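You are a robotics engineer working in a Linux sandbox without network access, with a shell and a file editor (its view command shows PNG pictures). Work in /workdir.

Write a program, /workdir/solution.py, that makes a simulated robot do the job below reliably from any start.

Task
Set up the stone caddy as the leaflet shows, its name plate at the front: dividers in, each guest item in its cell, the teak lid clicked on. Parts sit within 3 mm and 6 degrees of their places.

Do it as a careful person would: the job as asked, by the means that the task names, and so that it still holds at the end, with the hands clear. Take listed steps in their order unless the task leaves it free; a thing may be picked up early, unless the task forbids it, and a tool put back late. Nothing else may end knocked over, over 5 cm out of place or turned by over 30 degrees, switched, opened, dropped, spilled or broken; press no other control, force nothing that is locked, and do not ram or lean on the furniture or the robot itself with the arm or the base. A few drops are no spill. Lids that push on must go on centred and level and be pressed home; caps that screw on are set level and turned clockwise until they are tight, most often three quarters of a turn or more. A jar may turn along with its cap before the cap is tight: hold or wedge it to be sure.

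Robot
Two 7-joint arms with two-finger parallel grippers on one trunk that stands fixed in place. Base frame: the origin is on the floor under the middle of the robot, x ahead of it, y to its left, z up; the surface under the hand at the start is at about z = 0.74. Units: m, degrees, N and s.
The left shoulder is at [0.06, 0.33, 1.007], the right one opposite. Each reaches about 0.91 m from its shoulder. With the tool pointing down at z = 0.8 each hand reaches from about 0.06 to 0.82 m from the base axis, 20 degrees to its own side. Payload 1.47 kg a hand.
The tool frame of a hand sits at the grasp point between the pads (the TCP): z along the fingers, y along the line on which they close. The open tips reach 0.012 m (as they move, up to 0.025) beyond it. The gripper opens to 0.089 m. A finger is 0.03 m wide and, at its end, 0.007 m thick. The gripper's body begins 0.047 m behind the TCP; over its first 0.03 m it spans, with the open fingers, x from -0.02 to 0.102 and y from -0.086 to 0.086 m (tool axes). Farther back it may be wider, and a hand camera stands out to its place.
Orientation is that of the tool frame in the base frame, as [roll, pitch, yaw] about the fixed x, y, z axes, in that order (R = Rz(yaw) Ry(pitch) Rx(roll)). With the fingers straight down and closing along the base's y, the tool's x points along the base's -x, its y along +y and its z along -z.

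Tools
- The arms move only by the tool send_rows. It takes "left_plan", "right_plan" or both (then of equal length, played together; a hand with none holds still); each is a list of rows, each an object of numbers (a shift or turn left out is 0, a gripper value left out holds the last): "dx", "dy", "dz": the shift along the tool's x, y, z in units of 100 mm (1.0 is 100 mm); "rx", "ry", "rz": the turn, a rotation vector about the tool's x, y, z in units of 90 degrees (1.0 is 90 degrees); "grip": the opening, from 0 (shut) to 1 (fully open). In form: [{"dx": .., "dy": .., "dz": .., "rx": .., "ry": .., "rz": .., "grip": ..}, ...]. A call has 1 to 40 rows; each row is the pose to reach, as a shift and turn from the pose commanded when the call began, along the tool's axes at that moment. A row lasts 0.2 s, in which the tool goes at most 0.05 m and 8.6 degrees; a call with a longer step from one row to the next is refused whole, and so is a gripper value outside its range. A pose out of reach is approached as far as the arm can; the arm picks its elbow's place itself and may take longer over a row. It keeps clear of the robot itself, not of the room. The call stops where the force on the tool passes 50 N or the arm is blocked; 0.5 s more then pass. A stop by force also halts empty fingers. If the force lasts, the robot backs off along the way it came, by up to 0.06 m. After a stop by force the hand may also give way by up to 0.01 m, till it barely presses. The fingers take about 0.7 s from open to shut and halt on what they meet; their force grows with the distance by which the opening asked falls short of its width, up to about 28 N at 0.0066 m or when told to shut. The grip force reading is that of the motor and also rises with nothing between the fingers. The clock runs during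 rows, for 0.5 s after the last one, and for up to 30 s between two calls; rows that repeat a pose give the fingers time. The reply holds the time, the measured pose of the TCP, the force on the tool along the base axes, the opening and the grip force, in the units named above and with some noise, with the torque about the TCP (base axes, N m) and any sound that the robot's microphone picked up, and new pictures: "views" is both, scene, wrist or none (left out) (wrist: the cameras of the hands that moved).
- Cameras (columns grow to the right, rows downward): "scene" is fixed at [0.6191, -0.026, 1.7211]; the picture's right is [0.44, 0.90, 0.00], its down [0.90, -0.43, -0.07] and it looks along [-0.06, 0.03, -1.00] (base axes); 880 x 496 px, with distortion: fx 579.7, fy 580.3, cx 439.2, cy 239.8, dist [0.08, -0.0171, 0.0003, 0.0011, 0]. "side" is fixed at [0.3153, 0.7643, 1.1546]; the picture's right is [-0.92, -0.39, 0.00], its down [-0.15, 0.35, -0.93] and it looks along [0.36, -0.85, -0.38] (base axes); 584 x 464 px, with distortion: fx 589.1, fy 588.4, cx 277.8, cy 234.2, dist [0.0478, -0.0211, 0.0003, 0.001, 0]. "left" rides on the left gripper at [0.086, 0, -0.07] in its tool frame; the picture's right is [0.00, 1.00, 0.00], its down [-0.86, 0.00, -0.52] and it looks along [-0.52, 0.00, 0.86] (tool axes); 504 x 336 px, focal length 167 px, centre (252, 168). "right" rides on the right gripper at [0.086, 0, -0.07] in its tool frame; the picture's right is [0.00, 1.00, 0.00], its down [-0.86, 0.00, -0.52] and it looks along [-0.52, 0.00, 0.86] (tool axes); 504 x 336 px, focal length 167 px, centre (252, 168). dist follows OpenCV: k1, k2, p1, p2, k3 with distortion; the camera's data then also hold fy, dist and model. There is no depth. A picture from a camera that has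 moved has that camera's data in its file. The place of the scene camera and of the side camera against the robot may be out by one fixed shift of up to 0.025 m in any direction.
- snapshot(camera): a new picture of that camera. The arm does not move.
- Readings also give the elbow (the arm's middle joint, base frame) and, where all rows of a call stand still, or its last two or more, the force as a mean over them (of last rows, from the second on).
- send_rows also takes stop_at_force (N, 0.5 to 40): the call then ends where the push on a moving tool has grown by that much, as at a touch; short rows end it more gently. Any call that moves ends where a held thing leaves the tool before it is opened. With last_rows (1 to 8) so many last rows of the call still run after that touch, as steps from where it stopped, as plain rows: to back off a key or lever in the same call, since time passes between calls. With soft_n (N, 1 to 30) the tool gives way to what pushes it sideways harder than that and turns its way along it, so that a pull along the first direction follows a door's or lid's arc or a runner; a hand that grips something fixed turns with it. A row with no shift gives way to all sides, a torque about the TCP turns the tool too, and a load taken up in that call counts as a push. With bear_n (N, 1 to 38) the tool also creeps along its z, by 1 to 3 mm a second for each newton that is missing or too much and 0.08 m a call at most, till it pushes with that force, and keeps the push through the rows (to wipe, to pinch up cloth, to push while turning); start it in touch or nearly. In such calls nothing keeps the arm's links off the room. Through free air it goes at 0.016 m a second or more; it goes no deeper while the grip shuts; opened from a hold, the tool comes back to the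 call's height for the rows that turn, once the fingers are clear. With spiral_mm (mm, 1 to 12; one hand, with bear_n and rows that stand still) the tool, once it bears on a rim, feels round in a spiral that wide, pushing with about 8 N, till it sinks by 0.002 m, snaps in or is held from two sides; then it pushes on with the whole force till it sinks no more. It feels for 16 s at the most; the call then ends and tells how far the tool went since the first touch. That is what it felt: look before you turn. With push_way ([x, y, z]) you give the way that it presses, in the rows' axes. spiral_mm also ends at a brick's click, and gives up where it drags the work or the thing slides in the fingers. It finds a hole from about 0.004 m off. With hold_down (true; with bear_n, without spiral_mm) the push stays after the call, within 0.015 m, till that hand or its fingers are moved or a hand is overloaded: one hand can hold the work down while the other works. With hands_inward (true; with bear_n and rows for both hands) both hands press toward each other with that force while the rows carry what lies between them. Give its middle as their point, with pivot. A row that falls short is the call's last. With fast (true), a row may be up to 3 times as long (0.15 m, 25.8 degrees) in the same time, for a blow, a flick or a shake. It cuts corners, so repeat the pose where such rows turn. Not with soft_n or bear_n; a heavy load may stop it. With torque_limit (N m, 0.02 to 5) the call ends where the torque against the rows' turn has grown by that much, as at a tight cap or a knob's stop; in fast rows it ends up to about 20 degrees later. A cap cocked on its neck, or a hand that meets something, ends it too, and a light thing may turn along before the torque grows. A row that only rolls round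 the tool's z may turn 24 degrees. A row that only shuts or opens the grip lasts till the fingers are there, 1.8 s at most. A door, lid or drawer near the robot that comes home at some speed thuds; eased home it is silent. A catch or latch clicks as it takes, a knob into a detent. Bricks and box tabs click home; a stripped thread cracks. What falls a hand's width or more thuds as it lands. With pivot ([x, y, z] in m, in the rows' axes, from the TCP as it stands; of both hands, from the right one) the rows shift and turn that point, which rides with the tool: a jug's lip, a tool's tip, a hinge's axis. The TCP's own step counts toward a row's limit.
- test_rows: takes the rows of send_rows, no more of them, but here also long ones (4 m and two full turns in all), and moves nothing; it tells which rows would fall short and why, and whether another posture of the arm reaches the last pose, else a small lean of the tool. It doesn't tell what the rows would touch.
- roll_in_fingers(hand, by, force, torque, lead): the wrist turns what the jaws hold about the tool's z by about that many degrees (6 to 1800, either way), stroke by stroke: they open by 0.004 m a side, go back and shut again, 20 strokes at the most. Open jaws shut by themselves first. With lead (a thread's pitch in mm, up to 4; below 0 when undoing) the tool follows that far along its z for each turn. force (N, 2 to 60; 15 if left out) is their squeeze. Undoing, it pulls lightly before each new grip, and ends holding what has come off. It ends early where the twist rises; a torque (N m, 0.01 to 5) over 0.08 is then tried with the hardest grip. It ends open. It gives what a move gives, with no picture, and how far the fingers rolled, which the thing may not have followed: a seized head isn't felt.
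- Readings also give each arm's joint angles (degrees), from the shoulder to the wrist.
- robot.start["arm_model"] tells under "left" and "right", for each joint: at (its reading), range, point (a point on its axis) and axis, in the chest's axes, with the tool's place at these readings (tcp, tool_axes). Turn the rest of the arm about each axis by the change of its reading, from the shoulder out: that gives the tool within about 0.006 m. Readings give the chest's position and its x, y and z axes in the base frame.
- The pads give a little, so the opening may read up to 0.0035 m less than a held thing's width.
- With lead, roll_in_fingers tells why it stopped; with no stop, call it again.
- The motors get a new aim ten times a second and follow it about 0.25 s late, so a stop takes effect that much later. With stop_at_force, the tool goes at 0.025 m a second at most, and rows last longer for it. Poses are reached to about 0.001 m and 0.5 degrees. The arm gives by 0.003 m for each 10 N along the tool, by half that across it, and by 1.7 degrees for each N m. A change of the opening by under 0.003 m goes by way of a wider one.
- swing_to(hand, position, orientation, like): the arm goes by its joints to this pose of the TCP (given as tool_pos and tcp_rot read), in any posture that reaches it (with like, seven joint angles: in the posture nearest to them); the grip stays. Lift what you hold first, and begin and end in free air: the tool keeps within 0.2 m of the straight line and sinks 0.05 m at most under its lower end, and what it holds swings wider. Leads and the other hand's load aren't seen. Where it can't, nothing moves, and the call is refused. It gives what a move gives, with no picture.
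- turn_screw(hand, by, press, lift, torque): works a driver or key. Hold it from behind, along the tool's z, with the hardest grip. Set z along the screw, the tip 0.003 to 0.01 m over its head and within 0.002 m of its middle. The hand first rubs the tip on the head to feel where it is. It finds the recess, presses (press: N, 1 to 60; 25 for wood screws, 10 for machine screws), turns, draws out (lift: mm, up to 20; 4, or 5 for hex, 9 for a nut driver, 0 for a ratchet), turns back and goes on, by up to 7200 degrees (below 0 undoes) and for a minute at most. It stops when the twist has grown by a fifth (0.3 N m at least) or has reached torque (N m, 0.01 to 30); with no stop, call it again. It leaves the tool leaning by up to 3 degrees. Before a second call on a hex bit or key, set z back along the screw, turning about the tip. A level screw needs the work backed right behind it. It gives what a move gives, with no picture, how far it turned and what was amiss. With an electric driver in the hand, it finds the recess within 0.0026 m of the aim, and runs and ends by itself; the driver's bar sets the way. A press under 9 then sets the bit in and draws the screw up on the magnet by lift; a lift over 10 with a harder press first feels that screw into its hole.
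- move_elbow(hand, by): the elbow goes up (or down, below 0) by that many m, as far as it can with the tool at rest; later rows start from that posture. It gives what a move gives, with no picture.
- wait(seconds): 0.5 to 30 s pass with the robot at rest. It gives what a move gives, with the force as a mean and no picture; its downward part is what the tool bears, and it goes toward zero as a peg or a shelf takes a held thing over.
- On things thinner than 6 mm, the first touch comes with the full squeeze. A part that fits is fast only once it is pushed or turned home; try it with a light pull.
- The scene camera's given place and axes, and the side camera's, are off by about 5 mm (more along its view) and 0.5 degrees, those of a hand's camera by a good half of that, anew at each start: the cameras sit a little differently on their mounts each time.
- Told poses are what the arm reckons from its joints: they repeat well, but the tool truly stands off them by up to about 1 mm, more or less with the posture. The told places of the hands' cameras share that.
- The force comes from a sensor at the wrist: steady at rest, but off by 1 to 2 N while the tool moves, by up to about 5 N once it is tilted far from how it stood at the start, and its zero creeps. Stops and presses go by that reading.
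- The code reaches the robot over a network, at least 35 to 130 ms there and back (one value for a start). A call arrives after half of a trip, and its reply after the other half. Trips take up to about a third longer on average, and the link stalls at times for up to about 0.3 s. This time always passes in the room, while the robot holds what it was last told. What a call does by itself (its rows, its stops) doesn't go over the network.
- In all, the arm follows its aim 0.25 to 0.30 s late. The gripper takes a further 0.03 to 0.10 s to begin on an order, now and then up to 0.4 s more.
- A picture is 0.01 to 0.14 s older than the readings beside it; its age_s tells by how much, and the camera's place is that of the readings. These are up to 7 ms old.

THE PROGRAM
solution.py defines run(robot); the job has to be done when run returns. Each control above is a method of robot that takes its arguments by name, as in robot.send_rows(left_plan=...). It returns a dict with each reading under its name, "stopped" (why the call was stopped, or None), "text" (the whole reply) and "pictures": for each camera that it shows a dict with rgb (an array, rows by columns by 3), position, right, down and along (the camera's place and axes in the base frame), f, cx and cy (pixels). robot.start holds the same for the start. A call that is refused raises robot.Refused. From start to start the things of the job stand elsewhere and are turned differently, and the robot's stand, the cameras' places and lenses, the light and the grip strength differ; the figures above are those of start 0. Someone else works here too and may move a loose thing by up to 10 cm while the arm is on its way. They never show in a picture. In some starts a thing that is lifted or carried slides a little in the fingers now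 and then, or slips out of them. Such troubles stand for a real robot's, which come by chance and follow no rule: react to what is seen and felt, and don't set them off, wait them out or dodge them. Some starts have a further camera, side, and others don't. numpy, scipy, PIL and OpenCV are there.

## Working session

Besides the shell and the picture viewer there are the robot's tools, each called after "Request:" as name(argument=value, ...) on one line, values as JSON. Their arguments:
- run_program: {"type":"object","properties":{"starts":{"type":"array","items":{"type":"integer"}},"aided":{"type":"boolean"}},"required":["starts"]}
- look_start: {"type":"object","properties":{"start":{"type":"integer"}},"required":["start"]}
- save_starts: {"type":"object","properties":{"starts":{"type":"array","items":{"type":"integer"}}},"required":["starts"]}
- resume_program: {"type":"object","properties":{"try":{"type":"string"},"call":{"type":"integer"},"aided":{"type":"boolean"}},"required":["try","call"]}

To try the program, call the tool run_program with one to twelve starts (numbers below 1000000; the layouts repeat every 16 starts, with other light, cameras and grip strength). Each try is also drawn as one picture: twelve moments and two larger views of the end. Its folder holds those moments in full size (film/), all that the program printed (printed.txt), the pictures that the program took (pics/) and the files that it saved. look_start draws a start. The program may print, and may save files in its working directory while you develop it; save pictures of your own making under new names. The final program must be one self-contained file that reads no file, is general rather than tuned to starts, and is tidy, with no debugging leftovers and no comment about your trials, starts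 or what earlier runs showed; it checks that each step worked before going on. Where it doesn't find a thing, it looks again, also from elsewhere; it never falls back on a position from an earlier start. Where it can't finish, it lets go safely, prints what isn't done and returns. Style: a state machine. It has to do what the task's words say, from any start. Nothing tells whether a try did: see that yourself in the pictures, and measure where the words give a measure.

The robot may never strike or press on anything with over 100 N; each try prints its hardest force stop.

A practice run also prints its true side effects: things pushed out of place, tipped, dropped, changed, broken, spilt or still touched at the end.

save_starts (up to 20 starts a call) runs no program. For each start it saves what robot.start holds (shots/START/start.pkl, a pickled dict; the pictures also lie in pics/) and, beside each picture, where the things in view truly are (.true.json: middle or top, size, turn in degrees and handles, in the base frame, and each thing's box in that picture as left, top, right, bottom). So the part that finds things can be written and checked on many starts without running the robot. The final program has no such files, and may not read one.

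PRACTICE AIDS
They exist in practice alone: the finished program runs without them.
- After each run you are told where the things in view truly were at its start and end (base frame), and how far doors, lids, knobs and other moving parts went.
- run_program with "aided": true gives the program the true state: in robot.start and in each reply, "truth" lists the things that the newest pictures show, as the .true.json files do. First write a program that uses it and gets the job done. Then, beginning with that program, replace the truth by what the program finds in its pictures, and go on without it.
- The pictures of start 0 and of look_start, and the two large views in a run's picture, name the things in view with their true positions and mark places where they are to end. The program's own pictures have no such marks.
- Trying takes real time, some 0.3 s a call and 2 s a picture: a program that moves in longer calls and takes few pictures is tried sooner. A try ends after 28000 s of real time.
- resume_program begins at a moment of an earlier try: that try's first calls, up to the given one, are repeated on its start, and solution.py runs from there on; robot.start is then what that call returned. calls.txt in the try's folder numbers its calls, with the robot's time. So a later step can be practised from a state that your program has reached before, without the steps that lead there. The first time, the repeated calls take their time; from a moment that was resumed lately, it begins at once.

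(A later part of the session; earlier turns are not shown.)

```bash
cd /workdir && ls -la . src dev runs && wc -l src/* dev/*.py && cat src/a_head.py src/b_geometry.py src/c_parts.py
```

```text
.:
total 40
drwxr-xr-x  8 agent agent 4096 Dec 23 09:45 .
drwxr-xr-x 22 root  root  4096 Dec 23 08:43 ..
drwxr-xr-x  3 agent agent 4096 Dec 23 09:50 dev
drwxr-xr-x  2 agent agent 4096 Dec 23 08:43 pics
drwxr-xr-x  7 agent agent 4096 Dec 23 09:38 runs
drwxr-xr-x 18 agent agent 4096 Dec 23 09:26 shots
-rw-r--r--  1 agent agent 4883 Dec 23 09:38 solution.py
drwxr-xr-x  2 agent agent 4096 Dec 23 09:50 src
drwxr-xr-x  3 agent agent 4096 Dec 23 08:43 start0

dev:
total 68
drwxr-xr-x 3 agent agent 4096 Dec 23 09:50 .
drwxr-xr-x 8 agent agent 4096 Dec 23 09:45 ..
-rw-r--r-- 1 agent agent 1586 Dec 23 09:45 cal1.py
-rw-r--r-- 1 agent agent  978 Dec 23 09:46 cal2.py
-rw-r--r-- 1 agent agent 2522 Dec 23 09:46 cal3.py
-rw-r--r-- 1 agent agent 1741 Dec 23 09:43 col.py
-rw-r--r-- 1 agent agent 1083 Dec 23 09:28 common.py
-rw-r--r-- 1 agent agent 1272 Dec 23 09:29 e1.py
-rw-r--r-- 1 agent agent 1332 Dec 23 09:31 e2.py
-rw-r--r-- 1 agent agent 1918 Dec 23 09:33 e3.py
-rw-r--r-- 1 agent agent 1789 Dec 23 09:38 e4.py
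-rw-r--r-- 1 agent agent 1319 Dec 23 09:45 lib.py
-rw-r--r-- 1 agent agent 3094 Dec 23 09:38 mini.py
-rw-r--r-- 1 agent agent  727 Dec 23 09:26 montage.py
drwxr-xr-x 2 agent agent 4096 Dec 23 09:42 out
-rw-r--r-- 1 agent agent 1036 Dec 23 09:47 t1.py
-rw-r--r-- 1 agent agent 2269 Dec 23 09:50 t2.py

runs:
total 28
drwxr-xr-x 7 agent agent 4096 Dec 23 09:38 .
drwxr-xr-x 8 agent agent 4096 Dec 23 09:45 ..
drwxr-xr-x 3 agent agent 4096 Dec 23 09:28 002_start4
drwxr-xr-x 4 agent agent 4096 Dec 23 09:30 003_start0
drwxr-xr-x 4 agent agent 4096 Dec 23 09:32 004_start0
drwxr-xr-x 4 agent agent 4096 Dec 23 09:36 005_start0
drwxr-xr-x 4 agent agent 4096 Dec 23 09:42 006_start0

src:
total 52
drwxr-xr-x 2 agent agent  4096 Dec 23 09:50 .
drwxr-xr-x 8 agent agent  4096 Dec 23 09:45 ..
-rw-r--r-- 1 agent agent   728 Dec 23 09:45 a_head.py
-rw-r--r-- 1 agent agent  7790 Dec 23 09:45 b_geometry.py
-rw-r--r-- 1 agent agent  6096 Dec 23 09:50 c_parts.py
-rw-r--r-- 1 agent agent 12323 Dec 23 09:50 d_vision.py
-rw-r--r-- 1 agent agent  6040 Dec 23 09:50 e_search.py
   17 src/a_head.py
  193 src/b_geometry.py
  141 src/c_parts.py
  237 src/d_vision.py
  118 src/e_search.py
   27 dev/cal1.py
   19 dev/cal2.py
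   36 dev/cal3.py
   31 dev/col.py
   23 dev/common.py
   24 dev/e1.py
   31 dev/e2.py
   41 dev/e3.py
   30 dev/e4.py
   23 dev/lib.py
   58 dev/mini.py
   12 dev/montage.py
   18 dev/t1.py
   30 dev/t2.py
 1109 total
"""Sets up the amenity caddy as its leaflet shows.

The caddy is slid to a place within reach, its name plate toward the robot. Then the long
divider, the two short ones, the three bottles, the two boxes and the jar go in, and the teak
lid is clicked onto the jar. A state machine drives the work; each step is checked by sight
and touch before the next begins.

Things are found by their colours in the fixed camera, and measured by fitting the edges of
their shapes in the hand cameras. Units: metres, degrees and newtons, in the base frame.
A pose is a 4 x 4 matrix. A thing's own frame stands on the middle of its foot, z up.
"""
import itertools

import cv2
import numpy as np
from scipy.spatial.transform import Rotation


# ---------------------------------------------------------------------------------------------
# Geometry
# ---------------------------------------------------------------------------------------------

def wrap(angle, period=360.0):
    return (angle + period / 2) % period - period / 2


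def shift(x=0.0, y=0.0, z=0.0):
    pose = np.eye(4)
    pose[:3, 3] = x, y, z
    return pose


def turn(axis, angle):
    pose = np.eye(4)
    i, j = {'x': (1, 2), 'y': (2, 0), 'z': (0, 1)}[axis]
    c, s = np.cos(np.radians(angle)), np.sin(np.radians(angle))
    pose[i, i], pose[i, j], pose[j, i], pose[j, j] = c, -s, s, c
    return pose


def standing(x, y, z, yaw=0.0):
    return shift(x, y, z) @ turn('z', yaw)


def twist(vector):
    """The pose for a shift and a rotation vector (radians)."""
    pose = shift(*vector[:3])
    pose[:3, :3] = Rotation.from_rotvec(vector[3:]).as_matrix()
    return pose


def untwist(pose):
    return np.r_[pose[:3, 3], Rotation.from_matrix(pose[:3, :3]).as_rotvec()]


def inverse(pose):
    out = np.eye(4)
    out[:3, :3] = pose[:3, :3].T
    out[:3, 3] = -pose[:3, :3].T @ pose[:3, 3]
    return out


def apply(pose, points):
    return np.asarray(points) @ pose[:3, :3].T + pose[:3, 3]


def bearing(vector):
    return np.degrees(np.arctan2(vector[1], vector[0]))


def yaw_of(pose):
    return bearing(pose[:, 0])


def lean_of(pose):
    """The angle between the pose's z and straight up."""
    return np.degrees(np.arccos(np.clip(pose[2, 2], -1, 1)))


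def length(vector):
    return float(np.linalg.norm(vector))


def unit(vectors):
    return vectors / np.maximum(np.linalg.norm(vectors, axis=-1, keepdims=True), 1e-12)


class Block:
    """A box along the axes of its thing."""

    def __init__(self, x, y, z):
        self.low, self.high = np.sort([x, y, z], axis=1).T
        self.corners = np.array(list(itertools.product(*zip(self.low, self.high))))

    def distance(self, points):
        out = np.maximum(self.low - points, points - self.high)
        return np.linalg.norm(np.maximum(out, 0), axis=-1) + np.minimum(out.max(-1), 0)

    def crosses(self, starts, ways, grow):
        """Which of the stretches from starts to starts + ways pass through it."""
        ways = np.where(np.abs(ways) < 1e-12, 1e-12, ways)
        a, b = (self.low - grow - starts) / ways, (self.high + grow - starts) / ways
        return np.maximum(np.minimum(a, b).max(-1), 0) < np.minimum(np.maximum(a, b).min(-1), 1)


class Drum:
    """A cylinder round the z axis of its thing."""

    def __init__(self, radius, foot, top):
        self.radius, self.foot, self.top = radius, foot, top
        around = np.linspace(0, 2 * np.pi, 20, endpoint=False)
        self.corners = np.array([(radius * np.cos(a), radius * np.sin(a), z)
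                                 for z in (foot, top) for a in around])

    def distance(self, points):
        across = np.hypot(points[..., 0], points[..., 1]) - self.radius
        along = np.maximum(self.foot - points[..., 2], points[..., 2] - self.top)
        return (np.hypot(np.maximum(across, 0), np.maximum(along, 0))
                + np.minimum(np.maximum(across, along), 0))

    def crosses(self, starts, ways, grow):
        a = np.maximum((ways[:, :2] ** 2).sum(1), 1e-14)
        b = (starts[:, :2] * ways[:, :2]).sum(1)
        square = b * b - a * ((starts[:, :2] ** 2).sum(1) - (self.radius + grow) ** 2)
        root = np.sqrt(np.maximum(square, 0))
        rise = np.where(np.abs(ways[:, 2]) < 1e-12, 1e-12, ways[:, 2])
        c, d = (self.foot - grow - starts[:, 2]) / rise, (self.top + grow - starts[:, 2]) / rise
        enter = np.maximum(np.maximum((-b - root) / a, np.minimum(c, d)), 0)
        leave = np.minimum(np.minimum((-b + root) / a, np.maximum(c, d)), 1)
        return (square > 0) & (enter < leave)


class Shape:
    """Convex solids, and the edges by which a camera can measure them."""

    STEP = 0.002

    def __init__(self, *solids):
        self.solids = list(solids)
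        self.corners = np.vstack([solid.corners for solid in solids])
        self.low, self.high = self.corners.min(0), self.corners.max(0)
        self.middle = (self.low + self.high) / 2
        self.limbs = []
        self.wire = np.zeros((0, 4, 3))     # point, tangent and the normals of the two faces

    def add_line(self, start, end, first, second, gaps=()):
        start, end = np.array(start, float), np.array(end, float)
        size = length(end - start)
        along = np.linspace(0.0012, size - 0.0012, max(2, round(size / self.STEP)))
        for gap in gaps:
            along = along[np.abs(along - size / 2 - gap) > 0.005]
        way = (end - start) / size
        self.wire = np.vstack([self.wire, [(start + way * s, way, first, second) for s in along]])
        return self

    def add_block_edges(self, block, gaps=None):
        """All twelve edges; gaps tells, by the side's z (1 or -1), where notches cut along x."""
        axes, ends = np.eye(3), {-1: block.low, 1: block.high}
        for way, (j, k) in enumerate(((2, 1), (2, 0), (0, 1))):
            for side_j, side_k in itertools.product((-1, 1), repeat=2):
                start = block.low.copy()
                start[j], start[k] = ends[side_j][j], ends[side_k][k]
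                end = start.copy()
                end[way] = block.high[way]
                cuts = (gaps or {}).get(side_j, ()) if way == 0 else ()
                self.add_line(start, end, axes[j] * side_j, axes[k] * side_k, cuts)
        return self

    def add_ring(self, radius, z, facing):
        around = np.linspace(0, 2 * np.pi, round(2 * np.pi * radius / self.STEP), endpoint=False)
        out = np.c_[np.cos(around), np.sin(around), 0 * around]
        ring = [(o * radius + (0, 0, z), (-o[1], o[0], 0), (0, 0, facing), o) for o in out]
        self.wire = np.vstack([self.wire, ring])
        return self

    def add_limbs(self, *drums):
        self.limbs += drums
        return self

    def distance(self, points):
        return np.min([solid.distance(points) for solid in self.solids], axis=0)

    def crosses(self, starts, ways, grow=0.0):
        return np.any([solid.crosses(starts, ways, grow) for solid in self.solids], axis=0)

    def edges(self, eye):
        """The edge points that show from eye, with tangents, the way off the thing, and
        whether each lies on its outline."""
        points, tangents, first, second = self.wire.transpose(1, 0, 2)
        sight = unit(eye - points)
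        a, b = (first * sight).sum(1), (second * sight).sum(1)
        sliver = ((a > 0) & (a < 0.06)) | ((b > 0) & (b < 0.06))
        shown = ((a > 0) | (b > 0)) & ~sliver
        crease = (a > 0) & (b > 0)
        outward = np.where(crease[:, None], second - first, first + second)
        parts = [(points[shown], tangents[shown], outward[shown], crease[shown])]
        for drum in self.limbs:
            if np.hypot(*eye[:2]) > drum.radius * 1.2:
                spread = np.arccos(drum.radius / np.hypot(*eye[:2]))
                z = np.arange(drum.foot + 0.002, drum.top - 0.001, self.STEP)[:, None] * (0, 0, 1)
                for angle in np.arctan2(eye[1], eye[0]) + np.array([-spread, spread]):
                    out = np.array([np.cos(angle), np.sin(angle), 0])
                    parts.append((z + out * drum.radius, 0 * z + (0, 0, 1), 0 * z + out,
                                  np.zeros(len(z), bool)))
        points, tangents, outward, crease = (np.concatenate(part) for part in zip(*parts))
        outside = points + np.where(crease[:, None], 0, unit(outward) * 0.0008)
        free = ~self.crosses(outside + unit(eye - points) * 0.001, eye - points)
        outline = ~crease & ~self.crosses(outside, points - eye)
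        return points[free], tangents[free], outward[free], outline[free]


# ---------------------------------------------------------------------------------------------
# The parts and the gripper
# ---------------------------------------------------------------------------------------------

TABLE = 0.74
RIM, FLOOR, PITCH = 0.040, 0.014, 0.045     # the caddy's rim, its floor and its cells' spacing
CADDY_HALF, WALL = np.array([0.077, 0.0545]), 0.012
STAND_FLOOR = 0.006


def caddy_shape():
    """The name plate is on the side toward -y."""
    (a, b), (c, d) = CADDY_HALF, CADDY_HALF - WALL
    shape = Shape(Block((-a, a), (-b, b), (0, FLOOR)),
                  *(Block((-a, a), (s * d, s * b), (0, RIM)) for s in (-1, 1)),
                  *(Block((s * c, s * a), (-b, b), (0, RIM)) for s in (-1, 1)))
    up = (0, 0, 1)
    for s in (-1, 1):
        shape.add_line((-a, s * b, RIM), (a, s * b, RIM), up, (0, s, 0))
        shape.add_line((s * a, -b, RIM), (s * a, b, RIM), up, (s, 0, 0))
        shape.add_line((-c, s * d, RIM), (c, s * d, RIM), up, (0, -s, 0), (-PITCH / 2, PITCH / 2))
        shape.add_line((s * c, -d, RIM), (s * c, d, RIM), up, (-s, 0, 0), (0,))
    return shape


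def leaflet_shape():
    """The board, in a frame that leans with it: x along its foot, z up its face."""
    shape = Shape(Block((-0.21, 0.21), (0, 0.005), (0, 0.32)))
    shape.add_line((-0.21, 0, 0), (0.21, 0, 0), (0, -1, 0), (0, 0, -1))
    for s in (-1, 1):
        shape.add_line((s * 0.21, 0, 0), (s * 0.21, 0, 0.2), (0, -1, 0), (s, 0, 0))
    return shape


def stand_shape():
    rails = [Block((-0.035, 0.035), (y + s * 0.003, y + s * 0.007), (0, 0.017))
             for y in (-PITCH, 0, PITCH) for s in (-1, 1)]
    return Shape(Block((-0.04, 0.04), (-0.065, 0.065), (0, STAND_FLOOR)), *rails)


def divider_shape(size, notches):
    block = Block((-size / 2, size / 2), (-0.0025, 0.0025), (0, 0.040))
    return Shape(block).add_block_edges(block, notches)


def carton_shape():
    block = Block((-0.0185, 0.0185), (-0.0185, 0.0185), (0, 0.058))
    return Shape(block).add_block_edges(block)


def bottle_shape():
    body, cap = Drum(0.018, 0, 0.068), Drum(0.012, 0.079, 0.092)
    shape = Shape(body, Drum(0.014, 0.068, 0.075), Drum(0.010, 0.075, 0.079), cap)
    shape.add_ring(0.0175, 0, -1).add_ring(0.012, 0.079, -1).add_ring(0.012, 0.092, 1)
    return shape.add_limbs(body, cap)


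def jar_shape():
    body = Drum(0.018, 0, 0.0465)
    shape = Shape(body, Drum(0.014, 0.0465, 0.0535)).add_ring(0.0175, 0, -1)
    return shape.add_ring(0.018, 0.0465, 1).add_ring(0.0135, 0.0535, 1).add_limbs(body)


def lid_shape():
    drum = Drum(0.018, 0, 0.014)
    return Shape(drum).add_ring(0.0178, 0, -1).add_ring(0.0178, 0.014, 1).add_limbs(drum)


class Thing:
    """Something on the table.

    colours: its main colour, then others that it shows. rests: the ways it can lie on the
    table, by name, each as its pose over a spot and the turn after which it looks the same
    (0 if round). home: its place in the caddy. width, depth: how wide it is where the fingers
    take it from above, and how far below its top their tips go.
    """

    def __init__(self, name, shape, colours, rests, home=None, width=0.0, depth=0.0):
        self.name, self.shape, self.colours, self.rests = name, shape, colours, rests
        self.home, self.width, self.depth = home, width, depth
        self.top, self.period = shape.high[2], rests['upright'][1]
        self.pose, self.rest, self.placed = None, 'upright', False

    @property
    def middle(self):
        return apply(self.pose, self.shape.middle)


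def fallen(shape, period):
    """The rest of a thing that lies on its side."""
    return shift(0, shape.high[2] / 2, shape.high[1]) @ turn('x', 90), period


def make_parts():
    """The parts in the leaflet's order. The back row is toward +y."""
    def divider(name, size, notches, x, yaw):
        shape = divider_shape(size, notches)
        rests = {'upright': (shift(z=STAND_FLOOR), 180), 'fallen': fallen(shape, 180)}
        return Thing(name, shape, ('wood',), rests, standing(x, 0, FLOOR, yaw), 0.005, 0.017)

    def item(name, shape, colours, period, column, row, width, depth):
        rests = {'upright': (np.eye(4), period), 'fallen': fallen(shape, 180 if period else 360)}
        home = shift(column * PITCH, row * PITCH / 2, FLOOR)
        return Thing(name, shape, colours, rests, home, width, depth)

    def bottle(name, colour, column):
        return item(name, bottle_shape(), (colour, 'grey', 'dark'), 0, column, 1, 0.024, 0.013)

    return [divider('long divider', 0.137, {1: (-PITCH / 2, PITCH / 2)}, 0, 0),
            divider('first short divider', 0.092, {-1: (0,)}, -PITCH / 2, 90),
            divider('second short divider', 0.092, {-1: (0,)}, PITCH / 2, 90),
            bottle('shampoo', 'yellow', -1),
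            bottle('body lotion', 'pink', 0),
            bottle('shower gel', 'teal', 1),
            item('bath salts', carton_shape(), ('purple',), 90, -1, -1, 0.037, 0.014),
            item('shower cap', carton_shape(), ('blue',), 90, 1, -1, 0.037, 0.014),
            item('cotton jar', jar_shape(), ('grey',), 0, 0, -1, 0.028, 0.0065),
            Thing('teak lid', lid_shape(), ('wood',), {'upright': (np.eye(4), 0)},
                  shift(0, -PITCH / 2, FLOOR + 0.0465), 0.036, 0.007)]


FULL_GAP = 0.0889


def tip_reach(gap):
    """How far the finger tips reach beyond the TCP; they swing forward as they shut."""
    return np.sqrt(0.055 ** 2 - (gap / 2 - 0.009) ** 2) - 0.0299


def finger_blocks(gap):
    tip, blocks = tip_reach(gap), []
    for s in (-1, 1):
        inner = s * gap / 2
        blocks += [Block((-0.016, 0.016), (inner, inner + s * 0.007), (tip - 0.040, tip)),
                   Block((-0.016, 0.016), (inner, inner + s * 0.013), (tip - 0.045, tip - 0.017)),
                   Block((-0.020, 0.020), (inner, inner + s * 0.020), (tip - 0.056, tip - 0.037)),
                   Block((-0.020, 0.020), (inner, inner + s * 0.036), (tip - 0.075, tip - 0.050)),
                   Block((-0.020, 0.020), (s * 0.01, inner + s * 0.042), (-0.09, tip - 0.066))]
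    return blocks
```

```bash
cd /workdir && cat src/d_vision.py src/e_search.py
```

```text
# ---------------------------------------------------------------------------------------------
# Vision
# ---------------------------------------------------------------------------------------------

# Colours as log(red / green), log(blue / green), measured against the table in the same picture.
GREY = np.array([0.12, -0.095])
HUES = {'teal': (163, 215, 0.30), 'blue': (115, 158, 0.33), 'purple': (45, 100, 0.20),
        'pink': (-18, 35, 0.14), 'wood': (-63, -28, 0.13), 'yellow': (-95, -65, 0.28)}


def paint(mask, pixels):
    hull = cv2.convexHull(np.round(np.clip(pixels, -4e3, 4e3) * 8).astype(np.int32))
    cv2.fillConvexPoly(mask, hull, 1, shift=3)


def disc(radius):
    return cv2.getStructuringElement(cv2.MORPH_ELLIPSE, (2 * radius + 1, 2 * radius + 1))


class View:
    """A picture, sorted by colour, with the camera that took it."""

    def __init__(self, camera, picture, fixes, tool=None, gap=None):
        self.camera, self.fixes, self.tool, self.gap = camera, fixes, tool, gap
        self.told = shift(*picture['position'])
        axes = np.column_stack([picture[key] for key in ('right', 'down', 'along')])
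        self.told[:3, :3] = Rotation.from_matrix(axes).as_matrix()
        self.focal = np.array([picture['f'], picture.get('fy', picture['f'])])
        self.centre = np.array([picture['cx'], picture['cy']]) - 0.5
        self.dist = np.asarray(picture.get('dist', np.zeros(5)), float)
        self.rgb = np.asarray(picture['rgb'], np.float32)
        self.size = self.rgb.shape[:2]
        self.sort_colours()
        self.covered = self.own_hand() if tool is not None else np.zeros(self.size, bool)

    @property
    def pose(self):
        return self.told @ twist(self.fixes[self.camera])

    def sort_colours(self):
        logs = np.log(cv2.GaussianBlur(self.rgb, (0, 0), 0.8) + 4)
        sample = logs[::3, ::3].reshape(-1, 3)
        sample = sample[sample[:, 1] > np.log(60)]
        blueness = sample[:, 2] - sample[:, 0]
        counts, steps = np.histogram(blueness, 90, (-0.3, 0.6))
        counts = np.convolve(counts, np.hanning(9), 'same')
        peaks = (counts >= np.roll(counts, 1)) & (counts >= np.roll(counts, -1))
        bluest = steps[np.flatnonzero(peaks & (counts > 0.15 * counts.max()))[-1]]
        table = sample[np.abs(blueness - bluest) < 0.04]
        self.light = logs[..., 1] - np.median(table[:, 1])
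        tint = (logs[..., ::2] - logs[..., 1:2]) - np.median(table[:, ::2] - table[:, 1:2], axis=0)
        self.tint = tint - GREY.astype(np.float32)
        strength = np.linalg.norm(self.tint, axis=2)
        hue = np.degrees(np.arctan2(self.tint[..., 1], self.tint[..., 0]))
        self.masks = {name: ((hue - low) % 360 < high - low) & (strength > least)
                      for name, (low, high, least) in HUES.items()}
        coloured = np.any(list(self.masks.values()), axis=0)
        self.faint = {name: ((hue - low + 12) % 360 < high - low + 24) & (strength > 0.4 * least)
                      for name, (low, high, least) in HUES.items() if name != 'blue'}
        self.masks['table'] = ~coloured & (np.linalg.norm(tint, axis=2) < strength)
        plain = ~coloured & ~self.masks['table']
        self.masks['grey'] = plain & (self.light > -0.62)
        self.masks['dark'] = ~coloured & (self.light < -0.62)

    def own_hand(self):
        """The pixels that the camera's own gripper may cover."""
        mask = np.zeros(self.size, np.uint8)
        mask[290:] = 1
        for block in finger_blocks(self.gap):
            paint(mask, self.project(apply(self.tool, block.corners)))
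        return cv2.dilate(mask, disc(2)) > 0

    def project(self, points, pose=None):
        seen = apply(inverse(self.pose if pose is None else pose), points)
        flat = seen[..., :2] / np.maximum(seen[..., 2:], 0.005)
        if self.dist.any():
            k1, k2, p1, p2, k3 = self.dist
            x, y = flat[..., 0], flat[..., 1]
            r = np.minimum(x * x + y * y, 2.0)
            gain = 1 + r * (k1 + r * (k2 + r * k3))
            flat = np.stack([x * gain + 2 * p1 * x * y + p2 * (r + 2 * x * x),
                             y * gain + 2 * p2 * x * y + p1 * (r + 2 * y * y)], axis=-1)
        return flat * self.focal + self.centre

    def onto_level(self, pixels, z):
        """Where the rays of these pixels meet the height z."""
        flat = ((np.reshape(pixels, (-1, 1, 2)) - self.centre) / self.focal).astype(float)
        flat = cv2.undistortPoints(flat, np.eye(3), self.dist)[:, 0]
        pose = self.pose
        rays = np.c_[flat, np.ones(len(flat))] @ pose[:3, :3].T
        return pose[:3, 3] + rays * ((z - pose[2, 3]) / np.minimum(rays[:, 2], -1e-3))[:, None]

    def silhouette(self, shape, pose, grow=0):
        """The pixels that the shape covers: a mask, and the window of the picture it fills."""
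        pixels = self.project(apply(pose, shape.corners))
        low = np.clip(pixels.min(0) - grow - 1, 0, np.array(self.size[::-1]) - 1).astype(int)
        high = np.clip(pixels.max(0) + grow + 2, low + 1, self.size[::-1]).astype(int)
        mask = np.zeros((high - low)[::-1], np.uint8)
        for part in np.split(pixels - low, np.cumsum([len(s.corners) for s in shape.solids])[:-1]):
            paint(mask, part)
        if grow:
            mask = cv2.dilate(mask, disc(grow))
        return mask > 0, np.s_[low[1]:high[1], low[0]:high[0]]

    def inside(self, pixels, margin=3):
        return np.all((pixels > margin) & (pixels < np.array(self.size[::-1]) - 1 - margin), axis=-1)

    def sample(self, image, pixels):
        flat = pixels.reshape(len(pixels), -1, 2).astype(np.float32)
        out = cv2.remap(image.astype(np.float32, copy=False), flat, None, cv2.INTER_LINEAR,
                        borderMode=cv2.BORDER_REPLICATE)
        return out.reshape(pixels.shape[:-1] + image.shape[2:])


def find_edges(view, shape, pose, colours, hiders, reach):
    """Seeks each visible edge point of the shape within reach pixels of where it should show.

    Returns the points (in the thing's frame), the pixels where they were found, the edges'
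    normals there, and the number of points that were sought.
    """
    camera = view.pose
    points, tangents, outward, outline = shape.edges(apply(inverse(pose), camera[:3, 3]))
    placed = apply(pose, points)
    pixels = view.project(placed, camera)
    along = view.project(apply(pose, points + tangents * 0.001), camera) - pixels
    keep = view.inside(pixels) & (np.linalg.norm(along, axis=1) > 0.12 * view.focal[0] * 0.001
                                  / np.linalg.norm(placed - camera[:3, 3], axis=1))
    for other, its_pose in hiders:
        local = inverse(its_pose)
        starts = apply(local, placed)
        keep &= ~other.crosses(starts, apply(local, camera[:3, 3]) - starts, 0.0015)
    if keep.any():
        keep[keep] = view.sample(view.covered, pixels[keep, None])[:, 0] < 0.1
    if not keep.any():
        return np.zeros((0, 3)), np.zeros((0, 2)), np.zeros((0, 2)), 0
    points, outward, outline, pixels = points[keep], outward[keep], outline[keep], pixels[keep]
    along = unit(along[keep])
    normals = np.c_[-along[:, 1], along[:, 0]]
    off = view.project(apply(pose, points + outward * 0.001), camera) - pixels
    normals *= np.where((normals * off).sum(1) < 0, -1, 1)[:, None]

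    steps = np.arange(-reach - 2, reach + 2.01, 0.5)
    grid = (pixels[:, None, None] + normals[:, None, None] * steps[:, None, None]
            + along[:, None, None] * np.array([-1.0, 0.0, 1.0])[:, None])
    profile = view.sample(view.rgb, grid).mean(2)
    slope = (profile[:, 5:-3] - profile[:, 3:-5])
    strength = np.linalg.norm(slope, axis=2)
    own = np.any([view.faint.get(c, view.masks[c]) for c in colours], axis=0)
    own = view.sample(own, grid).mean(2)
    inner, outer = own[:, :-8], own[:, 8:]
    gate = inner * np.where(outline[:, None], 1 - 0.75 * outer, 1.0)
    if colours == ('grey',):
        gate = gate * np.where(slope.sum(2) < 0, 1.0, 0.4 * (1 - outer))
    peak = (strength >= np.roll(strength, 1, 1)) & (strength >= np.roll(strength, -1, 1))
    peak[:, [0, -1]] = False
    score = peak * gate * np.sqrt(strength) * np.exp(-0.5 * (steps[4:-4] / reach) ** 2)
    best, rows = np.clip(score.argmax(1), 1, score.shape[1] - 2), np.arange(len(score))
    before, at, after = (strength[rows, best + i] for i in (-1, 0, 1))
    where = steps[4:-4][best] + 0.25 * (before - after) / np.minimum(before - 2 * at + after, -1e-6)
    found = (score[rows, best] > 1.0) & (at > 7)
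    return points[found], (pixels + normals * where[:, None])[found], normals[found], len(points)


class Estimate:
    """A thing's pose as a fit may change it: by a twist about pivot, of the given spread
    (metres and degrees). With in_hand, pose and pivot count from the tool of each view."""

    def __init__(self, shape, colours, pose, spread, pivot=None, in_hand=False):
        self.shape, self.colours, self.in_hand = shape, colours, in_hand
        self.start = pose
        self.pivot = shift(*apply(pose, shape.middle)) if pivot is None else pivot
        self.spread = np.r_[spread[:3], np.radians(spread[3:])] + 1e-7
        self.change = np.zeros(6)
        self.matched = self.sought = 0

    @property
    def pose(self):
        return self.pivot @ twist(self.change) @ inverse(self.pivot) @ self.start

    @property
    def share(self):
        return self.matched / max(self.sought, 1)

    def frame(self, view):
        return view.tool if self.in_hand else np.eye(4)


def fit(sightings, hiders=(), reaches=(4, 3, 2, 1.5), camera_spread=None):
    """Fits estimates to the edges in views. sightings pairs each view with the estimates that
    it shows. With camera_spread, the mounting error of the views' camera is fitted too."""
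    estimates = list(dict.fromkeys(e for _, shown in sightings for e in shown))
    fix = sightings[0][0].fixes[sightings[0][0].camera]
    spreads = np.concatenate([e.spread for e in estimates] + [np.full(6, 1e-7)])
    if camera_spread is not None:
        spreads[-6:] = np.r_[camera_spread[:3], np.radians(camera_spread[3:])]
    for reach in reaches:
        matches = []
        for e in estimates:
            e.sought = 0
        for view, shown in sightings:
            for e in shown:
                others = [(o.shape, o.frame(view) @ o.pose) for o in shown if o is not e]
                *found, sought = find_edges(view, e.shape, e.frame(view) @ e.pose, e.colours,
                                            list(hiders) + others, reach)
                matches.append((view, e, *found))
                e.sought += sought
        for _ in range(4):
            state = np.concatenate([e.change for e in estimates] + [fix * (camera_spread is not None)])
            normal, pull = np.diag(spreads ** -2.0), -state / spreads ** 2
            for e in estimates:
                e.matched = 0
            for view, e, points, pixels, normals in matches:
                camera, pivot = view.pose, e.frame(view) @ e.pivot
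                placed = apply(e.frame(view) @ e.pose, points)
                miss = ((view.project(placed, camera) - pixels) * normals).sum(1)
                seen, scaled = apply(inverse(camera), placed), normals * view.focal
                slope = np.c_[scaled, -(scaled * seen[:, :2]).sum(1) / seen[:, 2]] / seen[:, 2:]
                local = slope @ camera[:3, :3].T @ pivot[:3, :3]
                lever = apply(inverse(pivot), placed) - e.change[:3]
                rows, i = np.zeros((len(miss), len(spreads))), 6 * estimates.index(e)
                rows[:, i:i + 6] = np.c_[local, np.cross(lever, local)]
                rows[:, -6:] = -np.c_[slope, np.cross(seen, slope)]
                weight = 2.0 / (1 + (miss / (0.3 * reach)) ** 2) ** 2
                normal += rows.T @ (rows * weight[:, None])
                pull -= rows.T @ (weight * miss)
                e.matched += int((np.abs(miss) < 0.8).sum())
            step = np.linalg.solve(normal, pull)
            for i, e in enumerate(estimates):
                e.change = e.change + step[6 * i:6 * i + 6]
            if camera_spread is not None:
                fix += step[-6:]
    doubt = np.sqrt(np.diag(np.linalg.inv(normal)))
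    for i, e in enumerate(estimates):
        e.doubt = doubt[6 * i:6 * i + 6]
    return matches


CELL = 0.003
GROUND = np.stack(np.meshgrid(np.arange(0.15, 1.15, CELL), np.arange(-0.7, 0.7, CELL),
                              indexing='ij'), axis=-1)


def seen_from_above(view, image, z):
    """The image, laid onto the level z as a map over GROUND; 0 outside the picture."""
    points = np.dstack([GROUND, np.full(GROUND.shape[:2], z)])
    pixels = view.project(points)
    ahead = apply(inverse(view.pose), points)[..., 2] > 0.02
    return view.sample(image, pixels) * (view.inside(pixels, 0) & ahead)


class Search:
    """Looks for one thing in one view by its colours; others are things whose place is known."""

    def __init__(self, view, thing, others):
        self.view, self.thing = view, thing
        self.own = view.masks[thing.colours[0]] & ~view.covered
        if thing.name == 'leaflet':
            self.own = ~view.masks['table'] & ~view.covered
        self.weights = np.where(self.own, 1.0, -1.0).astype(np.float32)
        for colour in thing.colours[1:]:
            self.weights[view.masks[colour]] = 0.25
        self.blind = view.covered.copy()
        for other in others:
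            mask, window = view.silhouette(other.shape, other.pose, 2)
            alike = other.name == 'leaflet' or thing.colours[0] in other.colours
            self.blind[window] |= mask & (alike | ~self.own[window])
        self.own &= ~self.blind
        self.weights[self.blind] = 0

    def overlap(self, pose):
        mask, window = self.view.silhouette(self.thing.shape, pose)
        return float(self.weights[window][mask].sum())

    def merit(self, pose):
        """Near 1 where the thing's colours fill its outline and don't spill over it."""
        wide, window = self.view.silhouette(self.thing.shape, pose, 5)
        mask = cv2.erode(wide.astype(np.uint8), disc(5)) > 0
        ring = wide & ~(cv2.dilate(mask.astype(np.uint8), disc(1)) > 0) & ~self.blind[window]
        shown = mask & ~self.blind[window]
        if shown.sum() < max(15, 0.25 * mask.sum()):
            return 0.0
        own = self.own[window]
        filled = (self.weights[window][shown] > 0).mean() * min(1, 4 * own[shown].mean())
        return float(filled - (own[ring].mean() if ring.any() else 0))

    def climb(self, pose, turns, stride=0.008, moves=None):
        """The pose nearby that covers the thing's colours best."""
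        best = self.overlap(pose)
        while stride > 0.0007:
            middle = shift(*apply(pose, self.thing.shape.middle))
            angle = np.degrees(stride / length(self.thing.shape.high - self.thing.shape.middle))
            steps = moves(stride) if moves else (
                [shift(stride), shift(0, stride)]
                + [middle @ turn('z', angle) @ inverse(middle)] * bool(turns))
            trials = [step @ pose for step in steps] + [inverse(step) @ pose for step in steps]
            scores = [self.overlap(trial) for trial in trials]
            if max(scores) > best:
                best, pose = max(scores), trials[int(np.argmax(scores))]
            else:
                stride /= 2
        return pose

    def stencil(self, pose):
        """A filter for the map: the thing's footprint, less a ring round it."""
        shape = self.thing.shape
        corners = apply(pose, shape.corners)[:, :2]
        if self.thing.name == 'leaflet':
            corners = apply(pose, shape.corners * (1, 1, 0.2))[:, :2]
        half = int(np.abs(corners).max() / CELL) + 7
        mask = np.zeros((2 * half + 1,) * 2, np.uint8)
        paint(mask, corners[:, ::-1] / CELL + half)
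        ring = cv2.dilate(mask, disc(6)) - cv2.dilate(mask, disc(1))
        if self.thing.name == 'leaflet':
            behind = np.zeros_like(mask)
            paint(behind, apply(pose, shape.corners * (1, 1, 0.4))[:, 1::-1] / CELL + half)
            ring[behind > 0] = 0
        return (mask / mask.sum() - ring / ring.sum()).astype(np.float32)

    def anywhere(self, rests, near=None, within=np.inf, level=TABLE):
        """The best of the places where the thing may be: its merit, its pose and its rest."""
        found = []
        for rest in rests:
            lie, period = self.thing.rests[rest]
            heights = apply(lie, self.thing.shape.corners)[:, 2]
            z = level + (0.02 if self.thing.name == 'leaflet' else 0.6 * heights.max())
            chart = seen_from_above(self.view, self.own, z)
            allowed = np.ones(chart.shape, bool) if near is None else (
                np.linalg.norm(GROUND - near[:2], axis=-1) < within)
            size = np.ptp(apply(lie, self.thing.shape.corners)[:, :2], axis=0).max()
            yaws = np.arange(0, max(period, 1), 10 if size > 0.09 else 22.5)
            if self.thing.name == 'leaflet':
                yaws = np.arange(-140, -39, 4)
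            replies = np.array([cv2.filter2D(chart, -1, self.stencil(turn('z', yaw) @ lie))
                                for yaw in yaws])
            strongest = replies.max(0) * allowed
            for _ in range(3):
                cell = np.unravel_index(strongest.argmax(), strongest.shape)
                if strongest[cell] < 0.12:
                    break
                strongest[np.linalg.norm(GROUND - GROUND[cell], axis=-1) < 0.03] = 0
                yaw = yaws[replies[(slice(None), *cell)].argmax()]
                for flip in (0, 180) if period == 360 and self.thing.name != 'leaflet' else (0,):
                    pose = self.climb(standing(*GROUND[cell], level, yaw + flip) @ lie, period)
                    found.append((self.merit(pose) + 0.1 * (rest == 'upright'), pose, rest))
        return max(found, key=lambda entry: entry[0], default=(0.0, None, None))


def measure(view, thing, pose, others, reaches=(3, 2, 1.5)):
    """Fits a thing that rests on a level to its edges in the view."""
    turns = 4 * bool(thing.rests[thing.rest][1])
    estimate = Estimate(thing.shape, thing.colours, pose, (0.004, 0.004, 0.0003, 0, 0, turns))
    fit([(view, [estimate])], [(other.shape, other.pose) for other in others], reaches)
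    return estimate
```

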